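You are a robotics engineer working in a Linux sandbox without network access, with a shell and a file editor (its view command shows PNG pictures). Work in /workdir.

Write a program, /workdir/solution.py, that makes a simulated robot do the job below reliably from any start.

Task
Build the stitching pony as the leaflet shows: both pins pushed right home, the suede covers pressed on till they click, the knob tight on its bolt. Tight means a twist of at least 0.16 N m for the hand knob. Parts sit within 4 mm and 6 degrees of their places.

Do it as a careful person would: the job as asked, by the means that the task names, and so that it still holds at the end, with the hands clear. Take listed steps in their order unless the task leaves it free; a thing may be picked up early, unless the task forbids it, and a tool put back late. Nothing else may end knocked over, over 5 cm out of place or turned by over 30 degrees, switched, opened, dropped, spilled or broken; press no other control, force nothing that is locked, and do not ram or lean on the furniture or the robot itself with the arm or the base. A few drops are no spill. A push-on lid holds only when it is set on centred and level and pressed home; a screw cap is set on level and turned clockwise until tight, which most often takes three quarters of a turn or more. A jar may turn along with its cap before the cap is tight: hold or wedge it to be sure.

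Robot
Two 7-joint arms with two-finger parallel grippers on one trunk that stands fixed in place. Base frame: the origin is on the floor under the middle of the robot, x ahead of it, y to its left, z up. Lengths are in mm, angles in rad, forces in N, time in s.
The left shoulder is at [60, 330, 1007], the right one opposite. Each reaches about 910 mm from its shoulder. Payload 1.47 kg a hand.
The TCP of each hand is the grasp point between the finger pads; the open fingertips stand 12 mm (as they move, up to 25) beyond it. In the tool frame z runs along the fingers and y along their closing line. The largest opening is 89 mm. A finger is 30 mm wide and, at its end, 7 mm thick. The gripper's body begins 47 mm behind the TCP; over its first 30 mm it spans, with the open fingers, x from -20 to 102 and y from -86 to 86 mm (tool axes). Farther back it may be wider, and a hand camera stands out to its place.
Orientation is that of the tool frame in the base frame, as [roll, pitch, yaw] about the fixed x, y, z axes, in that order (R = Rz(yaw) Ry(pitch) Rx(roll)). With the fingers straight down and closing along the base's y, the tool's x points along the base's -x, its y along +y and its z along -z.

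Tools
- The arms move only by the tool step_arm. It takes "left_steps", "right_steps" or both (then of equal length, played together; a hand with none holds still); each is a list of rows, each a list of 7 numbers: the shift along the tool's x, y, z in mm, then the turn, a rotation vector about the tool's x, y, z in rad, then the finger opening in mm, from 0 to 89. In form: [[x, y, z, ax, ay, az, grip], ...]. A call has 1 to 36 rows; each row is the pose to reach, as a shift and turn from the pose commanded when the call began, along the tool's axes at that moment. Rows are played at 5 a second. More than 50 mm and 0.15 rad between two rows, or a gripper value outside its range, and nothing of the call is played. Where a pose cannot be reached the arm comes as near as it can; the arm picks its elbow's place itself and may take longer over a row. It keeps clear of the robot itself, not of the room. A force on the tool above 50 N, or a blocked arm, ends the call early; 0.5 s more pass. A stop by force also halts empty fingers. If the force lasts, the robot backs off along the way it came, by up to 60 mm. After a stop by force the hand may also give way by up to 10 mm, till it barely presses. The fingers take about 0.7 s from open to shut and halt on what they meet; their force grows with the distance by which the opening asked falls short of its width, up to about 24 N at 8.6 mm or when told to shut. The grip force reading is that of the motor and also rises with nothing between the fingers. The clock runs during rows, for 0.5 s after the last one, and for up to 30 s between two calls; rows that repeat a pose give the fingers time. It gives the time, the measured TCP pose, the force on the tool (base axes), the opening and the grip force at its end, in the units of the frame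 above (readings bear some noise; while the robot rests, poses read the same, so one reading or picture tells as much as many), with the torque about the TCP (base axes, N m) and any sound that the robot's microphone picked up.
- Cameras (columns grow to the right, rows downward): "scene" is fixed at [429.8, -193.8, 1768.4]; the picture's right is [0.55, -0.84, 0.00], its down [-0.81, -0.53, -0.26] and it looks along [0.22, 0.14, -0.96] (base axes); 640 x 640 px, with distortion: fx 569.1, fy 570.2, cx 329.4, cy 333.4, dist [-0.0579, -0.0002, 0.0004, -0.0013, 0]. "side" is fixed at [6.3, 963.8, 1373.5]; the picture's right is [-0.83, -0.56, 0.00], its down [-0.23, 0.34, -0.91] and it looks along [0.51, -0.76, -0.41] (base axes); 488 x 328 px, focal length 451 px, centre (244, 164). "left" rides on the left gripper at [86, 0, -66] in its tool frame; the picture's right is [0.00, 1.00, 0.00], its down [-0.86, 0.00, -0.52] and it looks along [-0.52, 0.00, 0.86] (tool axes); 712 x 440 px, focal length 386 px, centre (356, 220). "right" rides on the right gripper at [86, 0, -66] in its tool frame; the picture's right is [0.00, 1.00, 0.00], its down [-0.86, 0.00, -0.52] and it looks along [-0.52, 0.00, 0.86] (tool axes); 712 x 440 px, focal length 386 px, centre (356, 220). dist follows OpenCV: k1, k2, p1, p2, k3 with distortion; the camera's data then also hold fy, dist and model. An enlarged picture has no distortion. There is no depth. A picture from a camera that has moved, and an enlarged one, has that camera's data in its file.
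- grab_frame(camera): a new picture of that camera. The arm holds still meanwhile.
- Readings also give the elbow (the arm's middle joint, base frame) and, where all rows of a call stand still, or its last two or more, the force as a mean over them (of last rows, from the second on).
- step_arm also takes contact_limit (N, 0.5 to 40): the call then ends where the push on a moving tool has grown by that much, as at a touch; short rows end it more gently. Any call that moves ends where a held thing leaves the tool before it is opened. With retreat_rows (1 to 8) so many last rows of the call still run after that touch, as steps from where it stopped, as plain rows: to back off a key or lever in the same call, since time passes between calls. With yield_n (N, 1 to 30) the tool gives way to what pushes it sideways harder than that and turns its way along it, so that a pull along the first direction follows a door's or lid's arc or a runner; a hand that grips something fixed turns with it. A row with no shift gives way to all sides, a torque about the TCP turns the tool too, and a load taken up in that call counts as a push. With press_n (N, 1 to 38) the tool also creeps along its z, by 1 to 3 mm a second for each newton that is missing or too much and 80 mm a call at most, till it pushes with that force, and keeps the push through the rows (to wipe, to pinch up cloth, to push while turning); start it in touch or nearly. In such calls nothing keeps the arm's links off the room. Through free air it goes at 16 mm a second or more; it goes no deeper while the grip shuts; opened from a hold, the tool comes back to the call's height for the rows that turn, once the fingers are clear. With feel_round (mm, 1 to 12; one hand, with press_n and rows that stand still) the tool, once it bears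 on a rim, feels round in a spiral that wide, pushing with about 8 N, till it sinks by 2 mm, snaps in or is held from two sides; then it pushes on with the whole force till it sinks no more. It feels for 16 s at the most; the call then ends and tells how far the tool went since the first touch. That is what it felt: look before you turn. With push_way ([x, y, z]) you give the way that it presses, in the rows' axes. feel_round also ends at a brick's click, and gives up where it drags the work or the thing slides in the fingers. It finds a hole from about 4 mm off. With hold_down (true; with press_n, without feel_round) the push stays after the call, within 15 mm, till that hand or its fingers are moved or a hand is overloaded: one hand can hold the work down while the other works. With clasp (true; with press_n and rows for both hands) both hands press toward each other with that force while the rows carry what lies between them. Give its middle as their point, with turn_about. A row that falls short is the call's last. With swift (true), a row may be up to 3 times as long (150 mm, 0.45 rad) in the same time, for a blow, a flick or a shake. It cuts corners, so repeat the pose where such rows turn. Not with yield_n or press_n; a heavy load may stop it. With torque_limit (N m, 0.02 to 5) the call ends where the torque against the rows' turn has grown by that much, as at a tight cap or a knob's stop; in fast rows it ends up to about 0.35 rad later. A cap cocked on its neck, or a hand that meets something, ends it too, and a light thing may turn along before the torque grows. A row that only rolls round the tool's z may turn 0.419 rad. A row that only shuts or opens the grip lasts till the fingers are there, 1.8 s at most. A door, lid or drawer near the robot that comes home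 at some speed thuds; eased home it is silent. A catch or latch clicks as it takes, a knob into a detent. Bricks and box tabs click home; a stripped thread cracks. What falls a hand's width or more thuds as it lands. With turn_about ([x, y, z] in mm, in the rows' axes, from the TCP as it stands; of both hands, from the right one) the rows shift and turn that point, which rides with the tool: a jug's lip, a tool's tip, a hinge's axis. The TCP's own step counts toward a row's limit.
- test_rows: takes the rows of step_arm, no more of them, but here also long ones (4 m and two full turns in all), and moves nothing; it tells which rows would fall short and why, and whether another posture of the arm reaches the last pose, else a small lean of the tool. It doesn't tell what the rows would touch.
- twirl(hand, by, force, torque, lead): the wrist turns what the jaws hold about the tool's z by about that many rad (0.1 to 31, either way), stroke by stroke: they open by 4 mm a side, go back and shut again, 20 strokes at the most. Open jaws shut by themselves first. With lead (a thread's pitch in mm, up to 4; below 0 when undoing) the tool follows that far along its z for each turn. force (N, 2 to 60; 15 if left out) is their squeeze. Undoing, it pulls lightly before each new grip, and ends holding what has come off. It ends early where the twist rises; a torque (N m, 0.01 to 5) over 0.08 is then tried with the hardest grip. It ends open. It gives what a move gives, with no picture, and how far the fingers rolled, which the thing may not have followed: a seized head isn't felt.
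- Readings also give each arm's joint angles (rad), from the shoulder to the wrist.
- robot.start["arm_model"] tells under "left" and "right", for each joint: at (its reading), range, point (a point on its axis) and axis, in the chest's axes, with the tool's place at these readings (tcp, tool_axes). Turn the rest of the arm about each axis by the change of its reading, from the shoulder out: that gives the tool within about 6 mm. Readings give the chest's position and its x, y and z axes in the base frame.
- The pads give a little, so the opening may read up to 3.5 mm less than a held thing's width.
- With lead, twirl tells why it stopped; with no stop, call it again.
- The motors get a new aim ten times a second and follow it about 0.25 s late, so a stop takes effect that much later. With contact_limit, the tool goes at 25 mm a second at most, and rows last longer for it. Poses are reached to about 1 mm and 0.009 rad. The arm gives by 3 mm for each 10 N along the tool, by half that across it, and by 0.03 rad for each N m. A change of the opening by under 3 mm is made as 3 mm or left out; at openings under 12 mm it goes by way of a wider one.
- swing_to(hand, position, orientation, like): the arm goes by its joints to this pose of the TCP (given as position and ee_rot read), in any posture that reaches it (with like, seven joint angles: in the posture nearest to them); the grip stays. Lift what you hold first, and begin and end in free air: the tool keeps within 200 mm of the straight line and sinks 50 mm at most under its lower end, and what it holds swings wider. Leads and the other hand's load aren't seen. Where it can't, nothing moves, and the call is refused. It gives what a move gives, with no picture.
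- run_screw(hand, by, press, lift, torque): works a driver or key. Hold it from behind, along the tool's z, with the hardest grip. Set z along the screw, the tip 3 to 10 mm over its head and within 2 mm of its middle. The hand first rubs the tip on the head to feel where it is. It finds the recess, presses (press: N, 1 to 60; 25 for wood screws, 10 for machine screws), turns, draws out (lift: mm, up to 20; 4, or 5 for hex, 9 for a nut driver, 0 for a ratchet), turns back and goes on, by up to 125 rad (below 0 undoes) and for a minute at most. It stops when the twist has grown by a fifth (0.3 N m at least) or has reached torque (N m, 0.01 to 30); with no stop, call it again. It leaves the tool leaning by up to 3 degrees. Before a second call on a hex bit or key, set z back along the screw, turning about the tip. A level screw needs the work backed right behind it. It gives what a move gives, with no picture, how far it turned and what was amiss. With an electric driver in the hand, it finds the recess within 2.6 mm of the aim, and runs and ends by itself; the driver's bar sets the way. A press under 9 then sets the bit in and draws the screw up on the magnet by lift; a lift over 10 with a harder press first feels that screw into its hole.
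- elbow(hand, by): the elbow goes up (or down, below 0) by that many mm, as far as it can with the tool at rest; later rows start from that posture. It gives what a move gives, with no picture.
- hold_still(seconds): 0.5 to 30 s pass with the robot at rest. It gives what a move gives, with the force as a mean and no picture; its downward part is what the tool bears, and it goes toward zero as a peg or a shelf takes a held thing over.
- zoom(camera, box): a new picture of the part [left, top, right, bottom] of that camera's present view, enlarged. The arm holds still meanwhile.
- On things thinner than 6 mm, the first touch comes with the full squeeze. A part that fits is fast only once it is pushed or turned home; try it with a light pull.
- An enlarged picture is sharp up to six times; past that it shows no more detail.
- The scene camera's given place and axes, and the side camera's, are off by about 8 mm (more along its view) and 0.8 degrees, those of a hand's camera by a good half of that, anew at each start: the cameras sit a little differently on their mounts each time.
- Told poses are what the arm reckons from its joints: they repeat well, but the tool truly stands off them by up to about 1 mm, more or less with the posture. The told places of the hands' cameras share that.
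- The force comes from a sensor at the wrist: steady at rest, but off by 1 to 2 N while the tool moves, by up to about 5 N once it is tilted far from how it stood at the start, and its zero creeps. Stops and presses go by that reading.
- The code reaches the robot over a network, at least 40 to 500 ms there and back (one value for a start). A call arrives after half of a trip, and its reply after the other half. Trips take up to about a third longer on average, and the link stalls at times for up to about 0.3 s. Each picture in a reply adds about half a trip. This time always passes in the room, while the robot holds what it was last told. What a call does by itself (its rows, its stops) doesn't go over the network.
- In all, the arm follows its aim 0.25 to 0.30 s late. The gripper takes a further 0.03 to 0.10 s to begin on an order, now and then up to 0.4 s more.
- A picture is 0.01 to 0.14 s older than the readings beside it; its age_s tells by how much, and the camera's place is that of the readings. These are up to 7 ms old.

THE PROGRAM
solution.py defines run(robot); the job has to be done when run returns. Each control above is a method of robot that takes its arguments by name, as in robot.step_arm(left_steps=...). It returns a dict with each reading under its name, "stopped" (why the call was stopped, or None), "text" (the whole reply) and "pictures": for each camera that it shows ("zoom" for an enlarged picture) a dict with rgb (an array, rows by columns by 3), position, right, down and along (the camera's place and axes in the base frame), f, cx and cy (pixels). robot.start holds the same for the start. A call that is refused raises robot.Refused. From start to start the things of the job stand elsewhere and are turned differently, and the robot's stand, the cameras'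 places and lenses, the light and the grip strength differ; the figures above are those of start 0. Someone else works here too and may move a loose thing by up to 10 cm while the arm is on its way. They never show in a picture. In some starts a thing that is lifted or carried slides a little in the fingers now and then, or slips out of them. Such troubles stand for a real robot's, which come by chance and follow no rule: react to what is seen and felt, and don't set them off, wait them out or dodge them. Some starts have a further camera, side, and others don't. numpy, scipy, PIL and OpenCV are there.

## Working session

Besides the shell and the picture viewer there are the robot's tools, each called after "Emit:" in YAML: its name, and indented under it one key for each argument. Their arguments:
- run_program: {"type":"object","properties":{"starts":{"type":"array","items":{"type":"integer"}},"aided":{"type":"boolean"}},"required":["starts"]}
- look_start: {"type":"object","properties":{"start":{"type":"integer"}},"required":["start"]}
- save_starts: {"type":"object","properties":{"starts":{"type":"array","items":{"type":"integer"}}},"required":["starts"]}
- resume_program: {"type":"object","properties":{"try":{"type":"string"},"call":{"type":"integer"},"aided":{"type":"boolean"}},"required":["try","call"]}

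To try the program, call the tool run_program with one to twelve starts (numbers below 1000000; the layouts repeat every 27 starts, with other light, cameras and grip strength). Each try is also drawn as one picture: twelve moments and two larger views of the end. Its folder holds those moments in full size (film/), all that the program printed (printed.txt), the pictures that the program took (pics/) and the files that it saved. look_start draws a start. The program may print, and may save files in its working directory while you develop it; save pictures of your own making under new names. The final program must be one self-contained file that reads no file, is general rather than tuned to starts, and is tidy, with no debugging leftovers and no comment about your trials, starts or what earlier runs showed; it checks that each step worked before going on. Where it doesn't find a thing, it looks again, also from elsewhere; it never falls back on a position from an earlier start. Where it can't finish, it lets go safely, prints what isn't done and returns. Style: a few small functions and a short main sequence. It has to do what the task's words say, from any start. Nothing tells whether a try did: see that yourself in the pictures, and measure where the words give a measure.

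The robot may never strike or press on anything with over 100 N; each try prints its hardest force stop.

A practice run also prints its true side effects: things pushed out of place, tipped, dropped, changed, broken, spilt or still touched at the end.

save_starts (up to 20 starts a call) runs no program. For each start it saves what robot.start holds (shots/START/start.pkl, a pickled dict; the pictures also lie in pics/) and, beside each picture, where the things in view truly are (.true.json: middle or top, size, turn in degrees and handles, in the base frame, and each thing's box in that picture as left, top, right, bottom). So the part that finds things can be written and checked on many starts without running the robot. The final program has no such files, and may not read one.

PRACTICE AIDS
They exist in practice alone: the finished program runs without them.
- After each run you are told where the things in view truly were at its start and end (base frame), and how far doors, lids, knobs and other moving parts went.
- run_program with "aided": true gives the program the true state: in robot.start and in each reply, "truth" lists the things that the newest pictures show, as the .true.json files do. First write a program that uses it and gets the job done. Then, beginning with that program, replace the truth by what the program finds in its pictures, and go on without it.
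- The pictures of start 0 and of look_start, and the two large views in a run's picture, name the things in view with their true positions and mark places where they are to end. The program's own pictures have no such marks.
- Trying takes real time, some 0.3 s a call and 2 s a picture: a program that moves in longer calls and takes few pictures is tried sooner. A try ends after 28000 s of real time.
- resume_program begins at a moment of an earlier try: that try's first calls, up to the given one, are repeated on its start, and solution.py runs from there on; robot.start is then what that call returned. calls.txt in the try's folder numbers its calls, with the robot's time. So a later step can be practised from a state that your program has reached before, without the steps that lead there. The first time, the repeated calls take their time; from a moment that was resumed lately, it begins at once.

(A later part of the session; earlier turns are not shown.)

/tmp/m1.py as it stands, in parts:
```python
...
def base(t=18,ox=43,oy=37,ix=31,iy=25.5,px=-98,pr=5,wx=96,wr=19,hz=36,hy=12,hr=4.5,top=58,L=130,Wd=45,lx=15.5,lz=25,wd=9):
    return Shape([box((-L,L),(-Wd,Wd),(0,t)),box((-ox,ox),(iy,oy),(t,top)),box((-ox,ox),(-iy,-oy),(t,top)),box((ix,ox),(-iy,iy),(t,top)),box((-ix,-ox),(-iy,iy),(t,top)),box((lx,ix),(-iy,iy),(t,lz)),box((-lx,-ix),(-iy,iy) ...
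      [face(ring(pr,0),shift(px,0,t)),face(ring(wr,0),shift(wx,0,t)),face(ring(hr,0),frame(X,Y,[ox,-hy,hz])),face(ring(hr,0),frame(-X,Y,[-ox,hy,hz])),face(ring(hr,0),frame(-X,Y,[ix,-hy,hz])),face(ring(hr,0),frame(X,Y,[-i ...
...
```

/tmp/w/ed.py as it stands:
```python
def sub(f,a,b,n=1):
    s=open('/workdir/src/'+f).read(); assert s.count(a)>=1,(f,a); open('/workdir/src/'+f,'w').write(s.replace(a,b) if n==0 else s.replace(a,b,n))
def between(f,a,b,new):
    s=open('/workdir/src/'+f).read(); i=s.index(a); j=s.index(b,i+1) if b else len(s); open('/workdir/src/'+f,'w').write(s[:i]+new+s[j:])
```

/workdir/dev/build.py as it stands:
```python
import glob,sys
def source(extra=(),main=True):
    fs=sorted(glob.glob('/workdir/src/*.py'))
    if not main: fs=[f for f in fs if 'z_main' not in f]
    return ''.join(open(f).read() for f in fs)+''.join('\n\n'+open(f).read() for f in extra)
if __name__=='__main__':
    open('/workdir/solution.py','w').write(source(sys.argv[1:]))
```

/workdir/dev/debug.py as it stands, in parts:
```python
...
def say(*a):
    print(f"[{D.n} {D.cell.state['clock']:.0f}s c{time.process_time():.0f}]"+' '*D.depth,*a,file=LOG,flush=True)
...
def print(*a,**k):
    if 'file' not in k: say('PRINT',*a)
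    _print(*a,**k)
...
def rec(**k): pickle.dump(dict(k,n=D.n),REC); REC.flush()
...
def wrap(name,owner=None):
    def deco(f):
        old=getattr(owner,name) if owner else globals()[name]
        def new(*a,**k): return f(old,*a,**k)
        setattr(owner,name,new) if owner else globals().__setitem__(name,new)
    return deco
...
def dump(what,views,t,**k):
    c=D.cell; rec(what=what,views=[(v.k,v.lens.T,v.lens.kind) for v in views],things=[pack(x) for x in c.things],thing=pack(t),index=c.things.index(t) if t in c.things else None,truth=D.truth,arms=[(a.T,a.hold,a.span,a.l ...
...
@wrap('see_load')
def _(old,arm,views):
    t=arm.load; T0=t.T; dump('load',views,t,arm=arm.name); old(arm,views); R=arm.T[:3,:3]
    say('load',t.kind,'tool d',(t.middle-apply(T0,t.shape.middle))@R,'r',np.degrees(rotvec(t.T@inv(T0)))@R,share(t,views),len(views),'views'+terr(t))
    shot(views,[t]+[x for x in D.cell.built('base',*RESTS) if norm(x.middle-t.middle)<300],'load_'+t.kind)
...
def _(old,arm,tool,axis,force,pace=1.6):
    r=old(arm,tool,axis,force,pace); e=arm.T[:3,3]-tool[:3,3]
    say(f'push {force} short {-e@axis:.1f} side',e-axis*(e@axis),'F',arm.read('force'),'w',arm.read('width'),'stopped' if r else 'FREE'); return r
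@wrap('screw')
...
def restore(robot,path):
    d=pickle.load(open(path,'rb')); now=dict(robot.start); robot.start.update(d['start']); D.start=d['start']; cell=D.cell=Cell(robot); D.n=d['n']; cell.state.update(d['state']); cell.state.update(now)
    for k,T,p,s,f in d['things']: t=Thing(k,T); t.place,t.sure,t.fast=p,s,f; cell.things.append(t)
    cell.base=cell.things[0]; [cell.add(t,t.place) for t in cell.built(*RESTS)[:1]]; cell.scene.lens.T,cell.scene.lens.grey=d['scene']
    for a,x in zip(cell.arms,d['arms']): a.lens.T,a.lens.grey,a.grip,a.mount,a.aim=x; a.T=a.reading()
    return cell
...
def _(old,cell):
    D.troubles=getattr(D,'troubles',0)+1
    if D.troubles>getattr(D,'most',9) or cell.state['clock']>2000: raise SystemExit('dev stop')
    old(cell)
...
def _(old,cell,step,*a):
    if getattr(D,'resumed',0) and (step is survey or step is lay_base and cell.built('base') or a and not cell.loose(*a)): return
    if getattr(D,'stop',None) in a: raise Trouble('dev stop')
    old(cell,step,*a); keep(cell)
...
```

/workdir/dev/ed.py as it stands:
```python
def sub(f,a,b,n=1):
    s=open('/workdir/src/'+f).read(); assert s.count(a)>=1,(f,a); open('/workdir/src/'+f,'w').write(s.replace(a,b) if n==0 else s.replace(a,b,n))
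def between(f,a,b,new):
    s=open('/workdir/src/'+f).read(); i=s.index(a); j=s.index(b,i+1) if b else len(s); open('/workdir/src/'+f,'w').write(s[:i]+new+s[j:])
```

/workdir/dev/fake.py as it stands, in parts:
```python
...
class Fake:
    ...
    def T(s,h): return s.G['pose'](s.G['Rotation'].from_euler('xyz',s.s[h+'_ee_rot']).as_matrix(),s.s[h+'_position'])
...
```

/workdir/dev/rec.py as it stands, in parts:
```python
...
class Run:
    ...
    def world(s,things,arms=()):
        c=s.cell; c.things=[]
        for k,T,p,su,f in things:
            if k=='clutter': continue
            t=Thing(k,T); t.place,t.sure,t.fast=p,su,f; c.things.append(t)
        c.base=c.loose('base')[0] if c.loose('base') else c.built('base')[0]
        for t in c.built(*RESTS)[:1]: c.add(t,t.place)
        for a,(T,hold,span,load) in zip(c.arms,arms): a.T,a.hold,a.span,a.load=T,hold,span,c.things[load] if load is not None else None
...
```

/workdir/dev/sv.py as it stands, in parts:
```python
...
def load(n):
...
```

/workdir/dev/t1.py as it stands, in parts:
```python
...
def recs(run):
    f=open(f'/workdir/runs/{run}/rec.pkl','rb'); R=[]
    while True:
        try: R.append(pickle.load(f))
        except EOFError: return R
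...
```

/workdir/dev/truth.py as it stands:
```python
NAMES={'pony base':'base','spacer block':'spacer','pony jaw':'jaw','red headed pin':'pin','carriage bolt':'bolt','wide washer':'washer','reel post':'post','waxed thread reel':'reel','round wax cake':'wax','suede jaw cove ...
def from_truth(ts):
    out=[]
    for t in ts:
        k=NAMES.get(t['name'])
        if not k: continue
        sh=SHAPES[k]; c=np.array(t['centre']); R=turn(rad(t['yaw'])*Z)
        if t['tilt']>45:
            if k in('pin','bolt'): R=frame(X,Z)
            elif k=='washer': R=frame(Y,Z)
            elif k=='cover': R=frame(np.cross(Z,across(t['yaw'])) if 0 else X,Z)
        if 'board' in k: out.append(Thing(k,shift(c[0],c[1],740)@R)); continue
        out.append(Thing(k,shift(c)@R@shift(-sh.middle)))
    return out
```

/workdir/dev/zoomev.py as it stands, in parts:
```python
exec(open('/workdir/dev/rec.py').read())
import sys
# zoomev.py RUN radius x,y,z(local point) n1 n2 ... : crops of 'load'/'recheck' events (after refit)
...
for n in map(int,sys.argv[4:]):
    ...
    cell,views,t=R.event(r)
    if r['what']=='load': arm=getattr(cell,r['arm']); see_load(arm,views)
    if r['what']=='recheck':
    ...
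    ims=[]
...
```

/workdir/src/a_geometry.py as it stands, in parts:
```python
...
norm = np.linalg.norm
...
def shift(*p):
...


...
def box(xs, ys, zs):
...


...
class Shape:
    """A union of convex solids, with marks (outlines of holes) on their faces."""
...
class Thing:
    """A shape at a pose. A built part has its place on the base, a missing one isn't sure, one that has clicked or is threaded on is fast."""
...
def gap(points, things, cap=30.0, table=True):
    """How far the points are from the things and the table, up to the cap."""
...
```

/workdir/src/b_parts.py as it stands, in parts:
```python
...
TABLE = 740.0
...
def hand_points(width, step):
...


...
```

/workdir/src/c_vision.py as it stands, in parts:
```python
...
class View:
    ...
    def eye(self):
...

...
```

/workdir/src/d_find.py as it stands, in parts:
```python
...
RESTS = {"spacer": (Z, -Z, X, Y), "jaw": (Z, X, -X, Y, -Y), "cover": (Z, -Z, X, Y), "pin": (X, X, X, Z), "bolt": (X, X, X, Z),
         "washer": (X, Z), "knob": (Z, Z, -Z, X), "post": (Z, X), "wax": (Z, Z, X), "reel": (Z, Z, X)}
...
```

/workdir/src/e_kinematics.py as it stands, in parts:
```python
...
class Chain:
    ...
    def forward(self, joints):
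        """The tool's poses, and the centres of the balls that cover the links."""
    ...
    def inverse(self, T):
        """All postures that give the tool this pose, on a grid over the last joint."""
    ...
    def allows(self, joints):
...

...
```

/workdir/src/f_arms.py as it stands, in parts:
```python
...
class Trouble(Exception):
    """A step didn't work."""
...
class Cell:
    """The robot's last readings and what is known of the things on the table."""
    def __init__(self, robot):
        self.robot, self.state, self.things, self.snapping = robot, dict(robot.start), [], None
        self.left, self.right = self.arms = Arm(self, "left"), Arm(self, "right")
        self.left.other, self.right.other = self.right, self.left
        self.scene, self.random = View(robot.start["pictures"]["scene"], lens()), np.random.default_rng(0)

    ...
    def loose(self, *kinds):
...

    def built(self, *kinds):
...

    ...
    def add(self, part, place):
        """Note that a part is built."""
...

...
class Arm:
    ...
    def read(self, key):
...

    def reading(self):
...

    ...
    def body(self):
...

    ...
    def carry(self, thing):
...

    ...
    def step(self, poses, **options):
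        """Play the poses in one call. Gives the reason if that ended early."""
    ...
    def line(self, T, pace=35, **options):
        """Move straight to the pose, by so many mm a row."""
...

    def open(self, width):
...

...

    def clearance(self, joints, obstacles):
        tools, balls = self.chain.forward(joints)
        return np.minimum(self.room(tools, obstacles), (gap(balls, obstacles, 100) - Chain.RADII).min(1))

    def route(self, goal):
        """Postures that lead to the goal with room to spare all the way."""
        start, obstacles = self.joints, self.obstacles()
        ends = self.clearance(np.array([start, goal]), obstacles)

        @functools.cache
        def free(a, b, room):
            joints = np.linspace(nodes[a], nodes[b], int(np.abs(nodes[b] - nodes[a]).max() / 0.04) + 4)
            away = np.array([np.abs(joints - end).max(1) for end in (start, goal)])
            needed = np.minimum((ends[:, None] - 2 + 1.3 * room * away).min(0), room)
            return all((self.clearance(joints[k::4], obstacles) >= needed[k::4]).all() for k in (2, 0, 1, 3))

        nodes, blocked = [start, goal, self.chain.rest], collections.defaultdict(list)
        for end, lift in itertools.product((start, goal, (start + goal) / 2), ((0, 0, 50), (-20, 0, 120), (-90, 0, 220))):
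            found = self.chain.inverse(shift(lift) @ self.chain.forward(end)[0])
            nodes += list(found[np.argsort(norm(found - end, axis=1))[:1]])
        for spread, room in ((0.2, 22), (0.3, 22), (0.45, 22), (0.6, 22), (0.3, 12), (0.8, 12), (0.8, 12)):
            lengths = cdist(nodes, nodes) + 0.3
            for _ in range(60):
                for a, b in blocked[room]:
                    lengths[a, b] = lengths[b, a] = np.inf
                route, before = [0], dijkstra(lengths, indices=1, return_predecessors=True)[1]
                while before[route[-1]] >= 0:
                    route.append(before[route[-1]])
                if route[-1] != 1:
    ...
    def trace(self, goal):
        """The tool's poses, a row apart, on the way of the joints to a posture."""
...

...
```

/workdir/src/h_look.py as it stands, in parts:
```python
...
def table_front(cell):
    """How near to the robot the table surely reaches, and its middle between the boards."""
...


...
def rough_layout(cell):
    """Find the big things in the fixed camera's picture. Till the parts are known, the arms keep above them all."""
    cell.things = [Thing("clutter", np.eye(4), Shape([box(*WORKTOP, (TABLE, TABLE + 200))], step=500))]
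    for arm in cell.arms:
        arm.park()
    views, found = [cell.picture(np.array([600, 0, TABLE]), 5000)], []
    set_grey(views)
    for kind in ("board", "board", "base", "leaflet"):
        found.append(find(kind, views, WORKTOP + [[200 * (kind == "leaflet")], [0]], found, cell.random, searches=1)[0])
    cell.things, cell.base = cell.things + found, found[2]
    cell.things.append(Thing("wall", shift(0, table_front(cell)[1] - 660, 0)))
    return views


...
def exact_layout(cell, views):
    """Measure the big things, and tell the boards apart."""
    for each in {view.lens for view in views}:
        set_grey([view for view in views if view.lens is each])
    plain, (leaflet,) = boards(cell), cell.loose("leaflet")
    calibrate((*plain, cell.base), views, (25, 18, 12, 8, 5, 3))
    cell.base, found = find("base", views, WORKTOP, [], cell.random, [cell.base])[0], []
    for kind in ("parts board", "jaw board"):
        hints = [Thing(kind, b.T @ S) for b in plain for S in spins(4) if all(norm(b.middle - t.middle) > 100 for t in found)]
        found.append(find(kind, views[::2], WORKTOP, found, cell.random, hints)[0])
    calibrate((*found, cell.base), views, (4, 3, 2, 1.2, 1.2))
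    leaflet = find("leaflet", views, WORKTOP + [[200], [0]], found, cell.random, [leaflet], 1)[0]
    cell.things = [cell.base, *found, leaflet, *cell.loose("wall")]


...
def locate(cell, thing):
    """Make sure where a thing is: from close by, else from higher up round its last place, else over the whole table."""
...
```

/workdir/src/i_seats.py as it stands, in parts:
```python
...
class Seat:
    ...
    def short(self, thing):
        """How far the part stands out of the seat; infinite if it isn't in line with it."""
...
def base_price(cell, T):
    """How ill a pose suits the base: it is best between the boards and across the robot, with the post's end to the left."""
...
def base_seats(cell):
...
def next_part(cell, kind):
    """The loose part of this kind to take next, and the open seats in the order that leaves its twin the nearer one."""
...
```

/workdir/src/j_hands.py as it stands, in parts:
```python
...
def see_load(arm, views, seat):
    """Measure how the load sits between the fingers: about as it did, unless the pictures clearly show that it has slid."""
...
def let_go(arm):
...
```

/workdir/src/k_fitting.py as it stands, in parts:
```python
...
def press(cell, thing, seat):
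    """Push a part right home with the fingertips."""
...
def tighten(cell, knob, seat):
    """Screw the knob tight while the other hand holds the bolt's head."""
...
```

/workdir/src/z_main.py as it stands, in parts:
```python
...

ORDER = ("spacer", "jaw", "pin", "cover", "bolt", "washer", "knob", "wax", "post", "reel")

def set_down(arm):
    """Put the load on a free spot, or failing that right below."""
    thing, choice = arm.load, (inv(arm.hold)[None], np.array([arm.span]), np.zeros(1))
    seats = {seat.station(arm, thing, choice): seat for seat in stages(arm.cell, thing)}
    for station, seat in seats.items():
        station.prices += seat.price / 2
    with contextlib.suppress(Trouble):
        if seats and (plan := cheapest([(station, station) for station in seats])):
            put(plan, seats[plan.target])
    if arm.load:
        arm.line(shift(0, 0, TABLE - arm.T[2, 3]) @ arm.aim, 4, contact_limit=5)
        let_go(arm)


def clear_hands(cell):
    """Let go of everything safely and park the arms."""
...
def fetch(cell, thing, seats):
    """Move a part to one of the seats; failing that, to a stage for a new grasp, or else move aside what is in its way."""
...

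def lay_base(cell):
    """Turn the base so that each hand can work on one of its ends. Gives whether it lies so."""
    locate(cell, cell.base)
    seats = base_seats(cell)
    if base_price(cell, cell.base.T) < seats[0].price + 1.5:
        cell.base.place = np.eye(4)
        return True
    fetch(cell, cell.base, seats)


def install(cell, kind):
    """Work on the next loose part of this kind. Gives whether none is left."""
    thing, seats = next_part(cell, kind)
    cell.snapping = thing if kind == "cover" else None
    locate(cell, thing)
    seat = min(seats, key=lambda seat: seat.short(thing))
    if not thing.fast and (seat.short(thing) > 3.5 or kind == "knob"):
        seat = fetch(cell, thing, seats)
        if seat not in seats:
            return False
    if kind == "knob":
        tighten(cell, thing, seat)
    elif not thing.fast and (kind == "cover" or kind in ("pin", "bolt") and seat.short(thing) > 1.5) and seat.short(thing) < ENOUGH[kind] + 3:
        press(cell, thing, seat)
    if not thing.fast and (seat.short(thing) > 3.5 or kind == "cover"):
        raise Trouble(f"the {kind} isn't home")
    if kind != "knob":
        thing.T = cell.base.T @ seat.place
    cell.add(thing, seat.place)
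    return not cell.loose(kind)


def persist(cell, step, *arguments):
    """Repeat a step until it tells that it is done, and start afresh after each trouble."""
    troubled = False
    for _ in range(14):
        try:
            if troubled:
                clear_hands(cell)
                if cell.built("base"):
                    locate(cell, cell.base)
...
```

View /tmp/m.jpg

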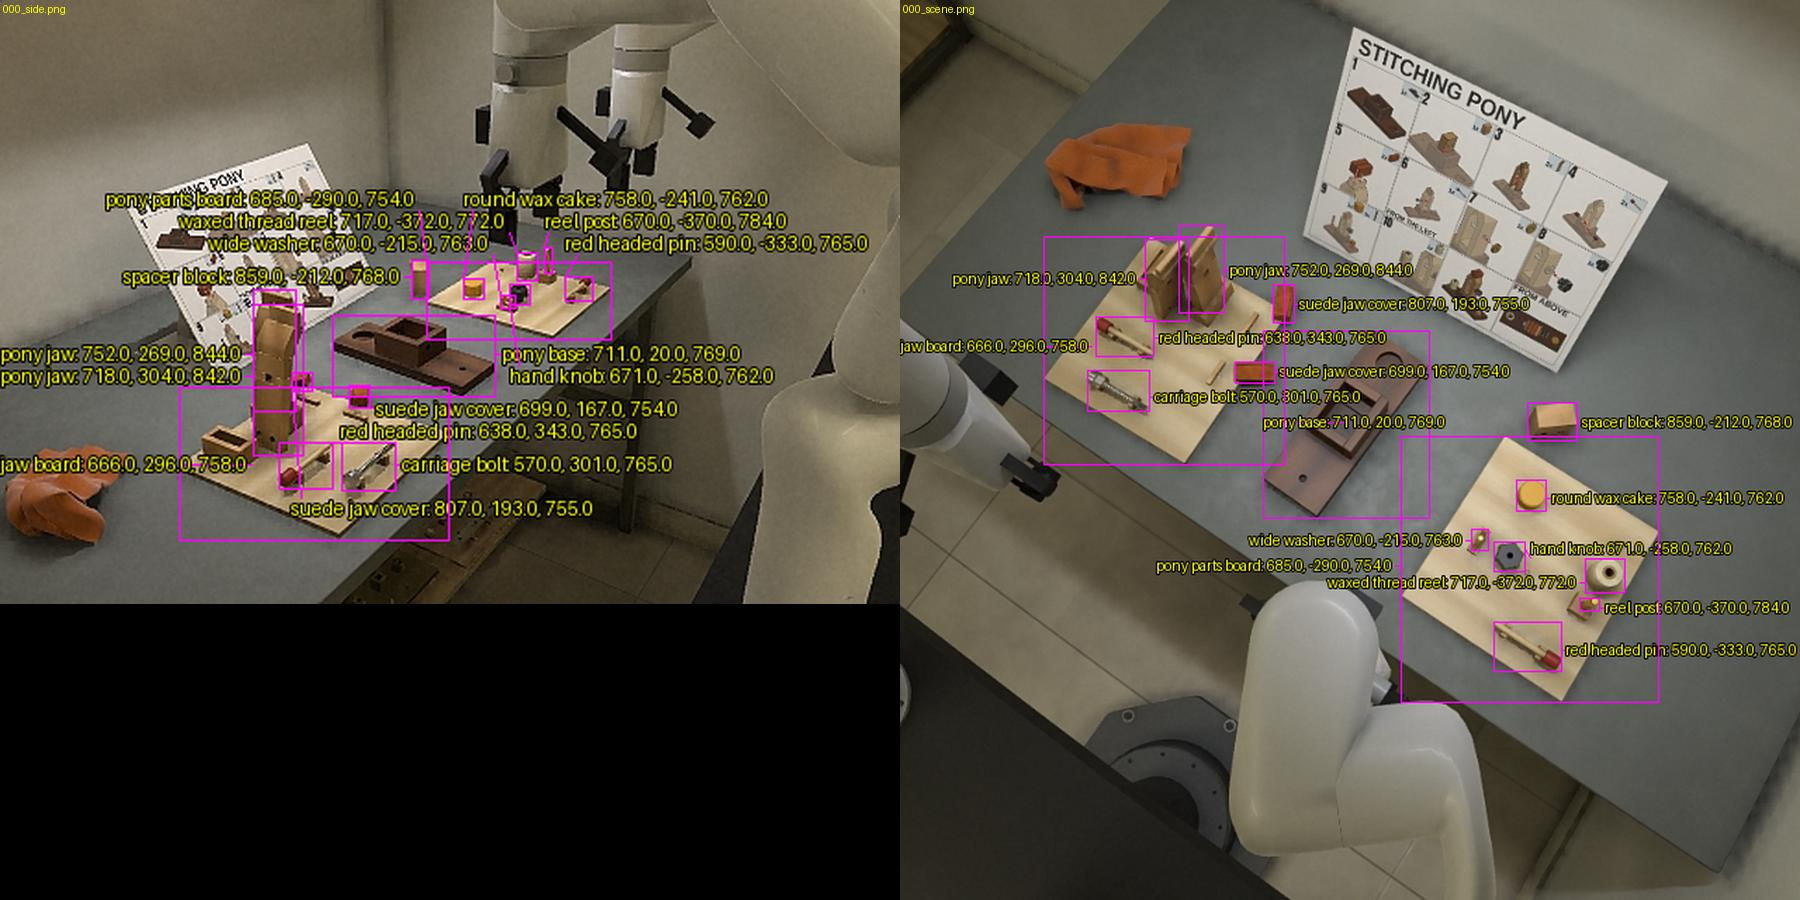

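```bash
cd /workdir && cat > /tmp/w/e2.py <<'EOF'
exec(open('/workdir/dev/ed.py').read())
between('f_arms.py','    def clearance(','        nodes, blocked =','''    def clearance(self, joints, obstacles):
        """Per posture the room to the obstacles, and what is left of wishes: a wide berth for the other hand, a load low over the table."""
        tools, balls = self.chain.forward(joints)
        room = np.minimum(self.room(tools, obstacles), (gap(balls, obstacles, 100) - Chain.RADII).min(1))
        berth = gap(carry(tools, hand_points(self.width, 24)), self.other.body()[1:], 80, False).min(1) - 45
        return np.c_[room, berth, tools[:, 0, 3] - self.cell.front, TABLE + 290 - tools[:, 2, 3]][:, :4 if self.load else 2]

    def route(self, goal):
        """Postures that lead to the goal with room to spare all the way."""
        start, obstacles = self.joints, self.obstacles()
        ends = self.clearance(np.array([start, goal]), obstacles)

        @functools.cache
        def free(a, b, room):
            joints = np.linspace(nodes[a], nodes[b], int(np.abs(nodes[b] - nodes[a]).max() / 0.04) + 4)
            away = np.array([np.abs(joints - end).max(1) for end in (start, goal)])[..., None]
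            needed = np.minimum((ends[:, None] - 2 + 1.3 * room * away).min(0), room)
            needed[:, 1:] -= 15 if room > 20 else 25 if room > 15 else np.inf
            needed[:, 2:] -= 0 if room > 20 else np.inf
            return all((self.clearance(joints[k::4], obstacles) >= needed[k::4]).all() for k in (2, 0, 1, 3))

''')
sub('f_arms.py','((0, 0, 50), (-20, 0, 120), (-90, 0, 220))','((0, 0, 50), (0, 0, 120), (0, 0, 200), (-90, 0, 220))')
sub('f_arms.py','((0.2, 22), (0.3, 22), (0.45, 22), (0.6, 22), (0.3, 12), (0.8, 12), (0.8, 12))','((0.2, 22), (0.3, 22), (0.45, 22), (0.45, 19), (0.6, 19), (0.3, 12), (0.8, 12), (0.8, 12))')
sub('f_arms.py','''        self.left, self.right = self.arms''','''        self.front = 0
        self.left, self.right = self.arms''')
sub('h_look.py','''    cell.things.append(Thing("wall", shift(0, table_front(cell)[1] - 660, 0)))
''','''    cell.front, middle = table_front(cell)
    cell.things += [Thing("wall", shift(0, middle - 660, 0)), Thing("trunk", np.eye(4))]
''')
sub('h_look.py','*cell.loose("wall")]','*cell.loose("wall", "trunk")]')
sub('b_parts.py','''    "wall":''','''    "trunk": Shape([box((-200, 120), (-150, 150), (0, 1150))], step=500),
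    "wall":''')
sub('z_main.py','''        arm.line(shift(0, 0, TABLE - arm.T[2, 3]) @ arm.aim, 4, contact_limit=5)
        let_go(arm)
''','''        if "reach" in (arm.line(shift(0, 0, TABLE - arm.T[2, 3]) @ arm.aim, 4, contact_limit=5) or ""):
            raise Trouble(f"there is no place to put the {thing.kind} down")
        let_go(arm)
''')
between('z_main.py','def lay_base',None,'''def lay_base(cell):
    """Turn the base so that each hand can work on one of its ends. Gives whether it lies so."""
    locate(cell, cell.base)
    seats = base_seats(cell)
    if base_price(cell, cell.base.T) < seats[0].price + 1.5:
        cell.base.place = np.eye(4)
        return True
    fetch(cell, cell.base, seats)


def install(cell, kind):
    """Work on the next loose part of this kind. Gives whether it is built."""
    thing, seats = next_part(cell, kind)
    cell.snapping = thing if kind == "cover" else None
    locate(cell, thing)
    seat = min(seats, key=lambda seat: seat.short(thing))
    if not thing.fast and (seat.short(thing) > 3.5 or kind == "knob"):
        seat = fetch(cell, thing, seats)
        if seat not in seats:
            return False
    if kind == "knob":
        tighten(cell, thing, seat)
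    elif not thing.fast and (kind == "cover" or kind in ("pin", "bolt") and seat.short(thing) > 1.5) and seat.short(thing) < ENOUGH[kind] + 3:
        press(cell, thing, seat)
    if seat.short(thing) > -5 if kind == "knob" else not thing.fast and (seat.short(thing) > 3.5 or kind == "cover"):
        raise Trouble(f"the {kind} isn't home")
    if kind != "knob":
        thing.T = cell.base.T @ seat.place
    cell.add(thing, seat.place)
    return True


def build(cell, kind):
    """Work toward one more part of this kind, on a base that lies well. Gives whether it is built."""
    return (cell.built("base") or lay_base(cell)) and install(cell, kind)


def persist(cell, step, *arguments):
    """Repeat a step until it tells that it is done, and start afresh after each trouble."""
    troubled = False
    for _ in range(14):
        try:
            if troubled:
                clear_hands(cell)
                if cell.built(*RESTS):
                    locate(cell, cell.base)
                elif cell.built("base"):
                    cell.base.place = None
            troubled = False
            if step(cell, *arguments):
                return
        except Trouble as trouble:
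            print(f"Starting this step afresh: {trouble}")
            troubled = True
    raise Trouble("it failed too often")


def run(robot):
    cell = Cell(robot)
    try:
        persist(cell, survey)
        for kind in ORDER:
            persist(cell, build, kind)
        print("The pony is built.")
    except Trouble as trouble:
        print(f"Stopped, as {trouble}. Not done:", ", ".join(ORDER[len(cell.built(*RESTS)):]))
    with contextlib.suppress(Trouble):
        clear_hands(cell)
''')
sub('z_main.py','ORDER = ("spacer", "jaw", "pin", "cover", "bolt",','ORDER = ("spacer", "jaw", "jaw", "pin", "pin", "cover", "cover", "bolt",')
EOF
python3 /tmp/w/e2.py && python3 - <<'EOF'
s=open('/workdir/dev/debug.py').read()
s=s.replace("def _(old,arm,views):\n    t=arm.load; T0=t.T; dump('load',views,t,arm=arm.name); old(arm,views);","def _(old,arm,views,seat):\n    t=arm.load; T0=t.T; dump('load',views,t,arm=arm.name); old(arm,views,seat);")
s=s.replace("'w',arm.read('width'),'stopped' if r else 'FREE'); return r","'w',arm.read('width')); return r\n@wrap('click')\ndef _(old,arm,t,tool,axis,reach):\n    r=old(arm,t,tool,axis,reach); say('click',r,t.fast,'short %.1f'%((tool-arm.T)[:3,3]@axis),'F',arm.read('force')); return r\n@wrap('start_thread')\ndef _(old,arm,idle):\n    r=old(arm,idle); say('thread',r,'idle',idle,'F',arm.read('force')); return r")
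s=s.replace("    if getattr(D,'resumed',0) and (step is survey or step is lay_base and cell.built('base') or a and not cell.loose(*a)): return\n","    if getattr(D,'resumed',0) and (step is survey or a and not cell.loose(*a)): return\n")
s=s.replace("cell.base=cell.things[0];","cell.base=cell.things[0]; cell.front=table_front(cell)[0];")
open('/workdir/dev/debug.py','w').write(s)
for f in ('dev/zoomev.py',):
    s=open('/workdir/'+f).read(); s=s.replace("see_load(arm,views)","see_load(arm,views,types.SimpleNamespace(short=lambda t:0))"); open('/workdir/'+f,'w').write(s)
EOF
cat dev/fake.py | head -60
```

```text
"""python3 dev/fake.py START : dry-run solution.py on a kinematic stand-in"""
import sys,os,pickle,numpy as np,time
G={}
class Refused(Exception): pass
class Fake:
    Refused=Refused
    def __init__(s,n,G):
        s.G=G; s.start=pickle.load(open(f'/workdir/shots/{n}/start.pkl','rb')); s.s={k:v for k,v in s.start.items() if k not in('pictures',)}
        s.ch={h:G['Chain'](s.s['arm_model'][h],s.s['chest position']) for h in('left','right')}; s.n=0
    def T(s,h): return s.G['pose'](s.G['Rotation'].from_euler('xyz',s.s[h+'_ee_rot']).as_matrix(),s.s[h+'_position'])
    def put(s,h,T,like):
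        Q=s.ch[h].inverse(T)
        if len(Q):
            q=Q[np.abs(Q-like).max(1).argmin()]; s.s[h+'_joint angles']=q.tolist()
        else: print('FAKE: out of reach',h,T[:3,3].round())
        s.s[h+'_position']=T[:3,3].tolist(); s.s[h+'_ee_rot']=s.G['Rotation'].from_matrix(T[:3,:3]).as_euler('xyz').tolist()
    def reply(s,**k): s.n+=1; return dict(s.s,stopped=None,text='',pictures=k)
    def step_arm(s,**k):
        for h in s.ch:
            if h+'_steps' in k:
                rows=np.array(k[h+'_steps']); assert len(rows)<=36; T0=s.T(h); last=np.eye(4)
                for r in rows:
                    D=s.G['shift'](r[:3])@s.G['turn'](r[3:6]); E=s.G['inv'](last)@D; w=s.G['rotvec'](E); last=D
                    assert np.linalg.norm(E[:3,3])<=50 and (np.linalg.norm(w)<=.15 or np.linalg.norm(w[:2])<1e-3),r
                    s.put(h,T0@D,np.array(s.s[h+'_joint angles']))
                s.s[h+'_width']=max(r[6],s.G.get('FAKE_WIDTH',[20])[0]) if r[6]==0 else r[6]; s.s['clock']+=.5+.2*len(rows)
        return s.reply()
    def swing_to(s,hand,position,orientation,like):
        s.put(hand,s.G['pose'](s.G['Rotation'].from_euler('xyz',orientation).as_matrix(),position),np.array(like)); s.s['clock']+=2; return s.reply()
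    def pic(s,camera):
        if camera=='scene': return dict(s.start['pictures']['scene'])
        C=s.T(camera)@s.G['CAMERA']
        return dict(rgb=np.full((440,712,3),99,np.uint8),f=386.,cx=356,cy=220,position=C[:3,3],right=C[:3,0],down=C[:3,1],along=C[:3,2])
    def grab_frame(s,camera): return s.reply(**{camera:s.pic(camera)})
    def zoom(s,camera,box): return s.reply(zoom=s.pic(camera))
    def __getattr__(s,n): return lambda **k: s.reply()
if __name__=='__main__':
    os.makedirs('/tmp/fake',exist_ok=True); os.chdir('/tmp/fake')
    src=open('/workdir/solution.py').read().replace("open(f'/workdir/dev/ck/{tag}.pkl','wb')","open(f'/tmp/fake/{tag}.pkl','wb')")
    src=src.replace('assert ','_=')
    src=src.replace('cell=Cell(robot); N[0]','cell=Cell(robot); [robot.put(a.name,a.chain.forward(a.chain.rest)[0],a.chain.rest) for a in cell.arms]; cell.state.update(robot.s); N[0]')
    exec(compile(src,'/workdir/solution.py','exec'),G); r=Fake(int(sys.argv[1]),G); t=time.time(); G['run'](r); print('calls',r.n,'cpu',round(time.time()-t))
```

```bash
cd /workdir && cat > /tmp/w/e3.py <<'EOF'
exec(open('/workdir/dev/ed.py').read())
between('f_arms.py','    def clearance(','    def trace(','''    def clearance(self, joints, obstacles):
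        """Per posture: the room to the obstacles and to the other hand, and how far a load is over the table and below a safe height."""
        tools, balls = self.chain.forward(joints)
        room = np.minimum(self.room(tools, obstacles), (gap(balls, obstacles, 100) - Chain.RADII).min(1))
        berth = gap(carry(tools, hand_points(self.width, 24)), self.other.body()[1:], 80, False).min(1)
        return np.c_[room, berth, tools[:, 0, 3] - self.cell.front, TABLE + 280 - tools[:, 2, 3]]

    def route(self, goal):
        """Postures that lead to the goal with room to spare all the way."""
        start, obstacles, random = self.joints, self.obstacles(), self.cell.random
        ends = self.clearance(np.array([start, goal]), obstacles)

        @functools.cache
        def free(a, b, wish):
            joints = np.linspace(nodes[a], nodes[b], int(np.abs(nodes[b] - nodes[a]).max() / 0.04) + 4)
            away = np.array([np.abs(joints - end).max(1) for end in (start, goal)])[..., None]
            needed = np.minimum((ends[:, None] - 2 + 1.3 * wish[0] * away).min(0)[:, :len(wish)], wish)
            return all((self.clearance(joints[k::4], obstacles)[:, :len(wish)] >= needed[k::4]).all() for k in (2, 0, 1, 3))

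        nodes, blocked = [start, goal, self.chain.rest], collections.defaultdict(list)
        for end, lift in itertools.product((start, goal, (start + goal) / 2), ((0, 0, 50), (0, 0, 120), (0, 0, 200), (-90, 0, 220))):
            found = self.chain.inverse(shift(lift) @ self.chain.forward(end)[0])
            nodes += list(found[np.argsort(norm(found - end, axis=1))[:1]])
        wishes = [(22, 55, 0, 0)] * 2 + [(22, 55, 0)] * 2 if self.load else []
        for wish, spread in zip(wishes + [(22, 55)] * 3 + [(12,)] * 3, itertools.cycle((0.2, 0.35, 0.6, 0.8))):
            lengths = cdist(nodes, nodes) + 0.3
            for _ in range(60):
                for a, b in blocked[wish]:
                    lengths[a, b] = lengths[b, a] = np.inf
                route, before = [0], dijkstra(lengths, indices=1, return_predecessors=True)[1]
                while before[route[-1]] >= 0:
                    route.append(before[route[-1]])
                if route[-1] != 1:
                    break
                bad = next((edge for edge in zip(route, route[1:]) if not free(*edge, wish)), None)
                if not bad:
                    return [nodes[k] for k in route]
                blocked[wish].append(bad)
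            more = start + random.random((60, 1)) * (goal - start) + random.normal(0, spread, (60, 7))
            more = more[self.chain.allows(more)]
            nodes += list(more[(self.clearance(more, obstacles)[:, :len(wish)] >= np.add(wish, 7)).all(1)][:12]) if len(more) else []
        raise Trouble(f"the {self.name} arm finds no free way")

''')
EOF
python3 /tmp/w/e3.py; cat > /tmp/w/r1.py <<'EOF'
exec(open('/workdir/dev/rec.py').read())
import sys,time
for run in sys.argv[1:]:
  R=Run(run); c=R.cell; recs=R.recs; i=0; out=[]; state=None
  while i<len(recs):
    r=recs[i]
    if r['what']=='move' and r['control']=='swing_to' and r['n']>100 and r['n']<800:
        j=i
        while recs[j+1]['what']=='move' and recs[j+1]['control']=='swing_to' and recs[j+1]['args']['hand']==r['args']['hand']: j+=1
        ev=next((x for x in recs[j:] if 'things' in x),None)
        if ev is None: break
        c.state.update(state); R.world(ev['things'],ev['arms']); c.things.append(Thing('trunk',np.eye(4))); c.front=table_front(c)[0]
        for a in c.arms: a.T=a.reading()
        a=getattr(c,r['args']['hand'])
        if a.load and a.width>=a.span+3: a.load=None
        if a.load or len(out)%3==0:
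            t=time.process_time(); goal=np.array(recs[j]['args']['like'])
            try:
                rt=a.route(goal); P=np.vstack([a.chain.forward(np.linspace(p,q,20))[0][:,:3,3] for p,q in zip(rt,rt[1:])]); res=(len(rt),int(P[:,0].min()-c.front),int(P[:,2].max()-740))
            except Trouble: res='FAIL'
            out.append((r['n'],a.load and a.load.kind,round(time.process_time()-t,1),res))
        else: out.append(None)
        i=j
    if 'state' in recs[i]: state=recs[i]['state']
    i+=1
  print(run,[o for o in out if o and (o[1] or o[2]>0.7 or o[3]=='FAIL')])
EOF
export OMP_NUM_THREADS=1 OPENBLAS_NUM_THREADS=1; python3 dev/build.py; (python3 /tmp/w/r1.py 036_start6 & python3 /tmp/w/r1.py 036_start9 ; wait)
```

```text
036_start9 [(136, 'jaw', 0.0, (2, 105, 233)), (173, 'jaw', 0.0, (2, 105, 184)), (211, 'pin', 0.0, (2, 133, 260)), (214, 'pin', 0.0, (3, 12, 275)), (262, 'pin', 0.0, (3, 86, 142)), (310, 'cover', 0.4, (3, 29, 301)), (352, 'cover', 0.1, (3, 107, 270)), (390, 'bolt', 0.0, (2, 56, 143)), (459, 'washer', 0.0, (2, 170, 193)), (480, 'washer', 0.0, (2, 173, 216)), (559, 'washer', 1.0, (3, 74, 130)), (633, 'knob', 0.2, (4, 104, 147)), (679, 'knob', 0.0, (3, 104, 199)), (716, 'knob', 0.1, (4, 107, 214))]
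036_start6 [(130, 'jaw', 0.1, (3, 22, 229)), (178, 'jaw', 0.0, (2, 55, 183)), (214, 'pin', 0.0, (2, 73, 128)), (266, 'pin', 0.0, (3, 33, 103)), (322, 'cover', 0.3, (3, 56, 341)), (353, 'cover', 0.0, (3, 56, 250)), (393, 'bolt', 0.0, (2, 35, 142)), (446, 'washer', 0.2, (3, 44, 258)), (491, 'knob', 0.2, (4, 54, 157)), (536, 'knob', 0.1, (4, 23, 252)), (567, 'knob', 0.4, (4, 50, 327)), (717, 'wax', 0.1, (4, 42, 143)), (758, 'post', 0.2, (4, 62, 194)), (794, 'reel', 0.2, (3, 61, 241))]
```

```bash
cd /workdir && sed -i "s/getattr(D,'most',9)/getattr(D,'most',6)/" dev/debug.py && python3 dev/build.py dev/debug.py && python3 -m pyflakes solution.py 2>/dev/null | head; python3 -c "compile(open('solution.py').read(),'s','exec')"
```

```text
(no output)
```

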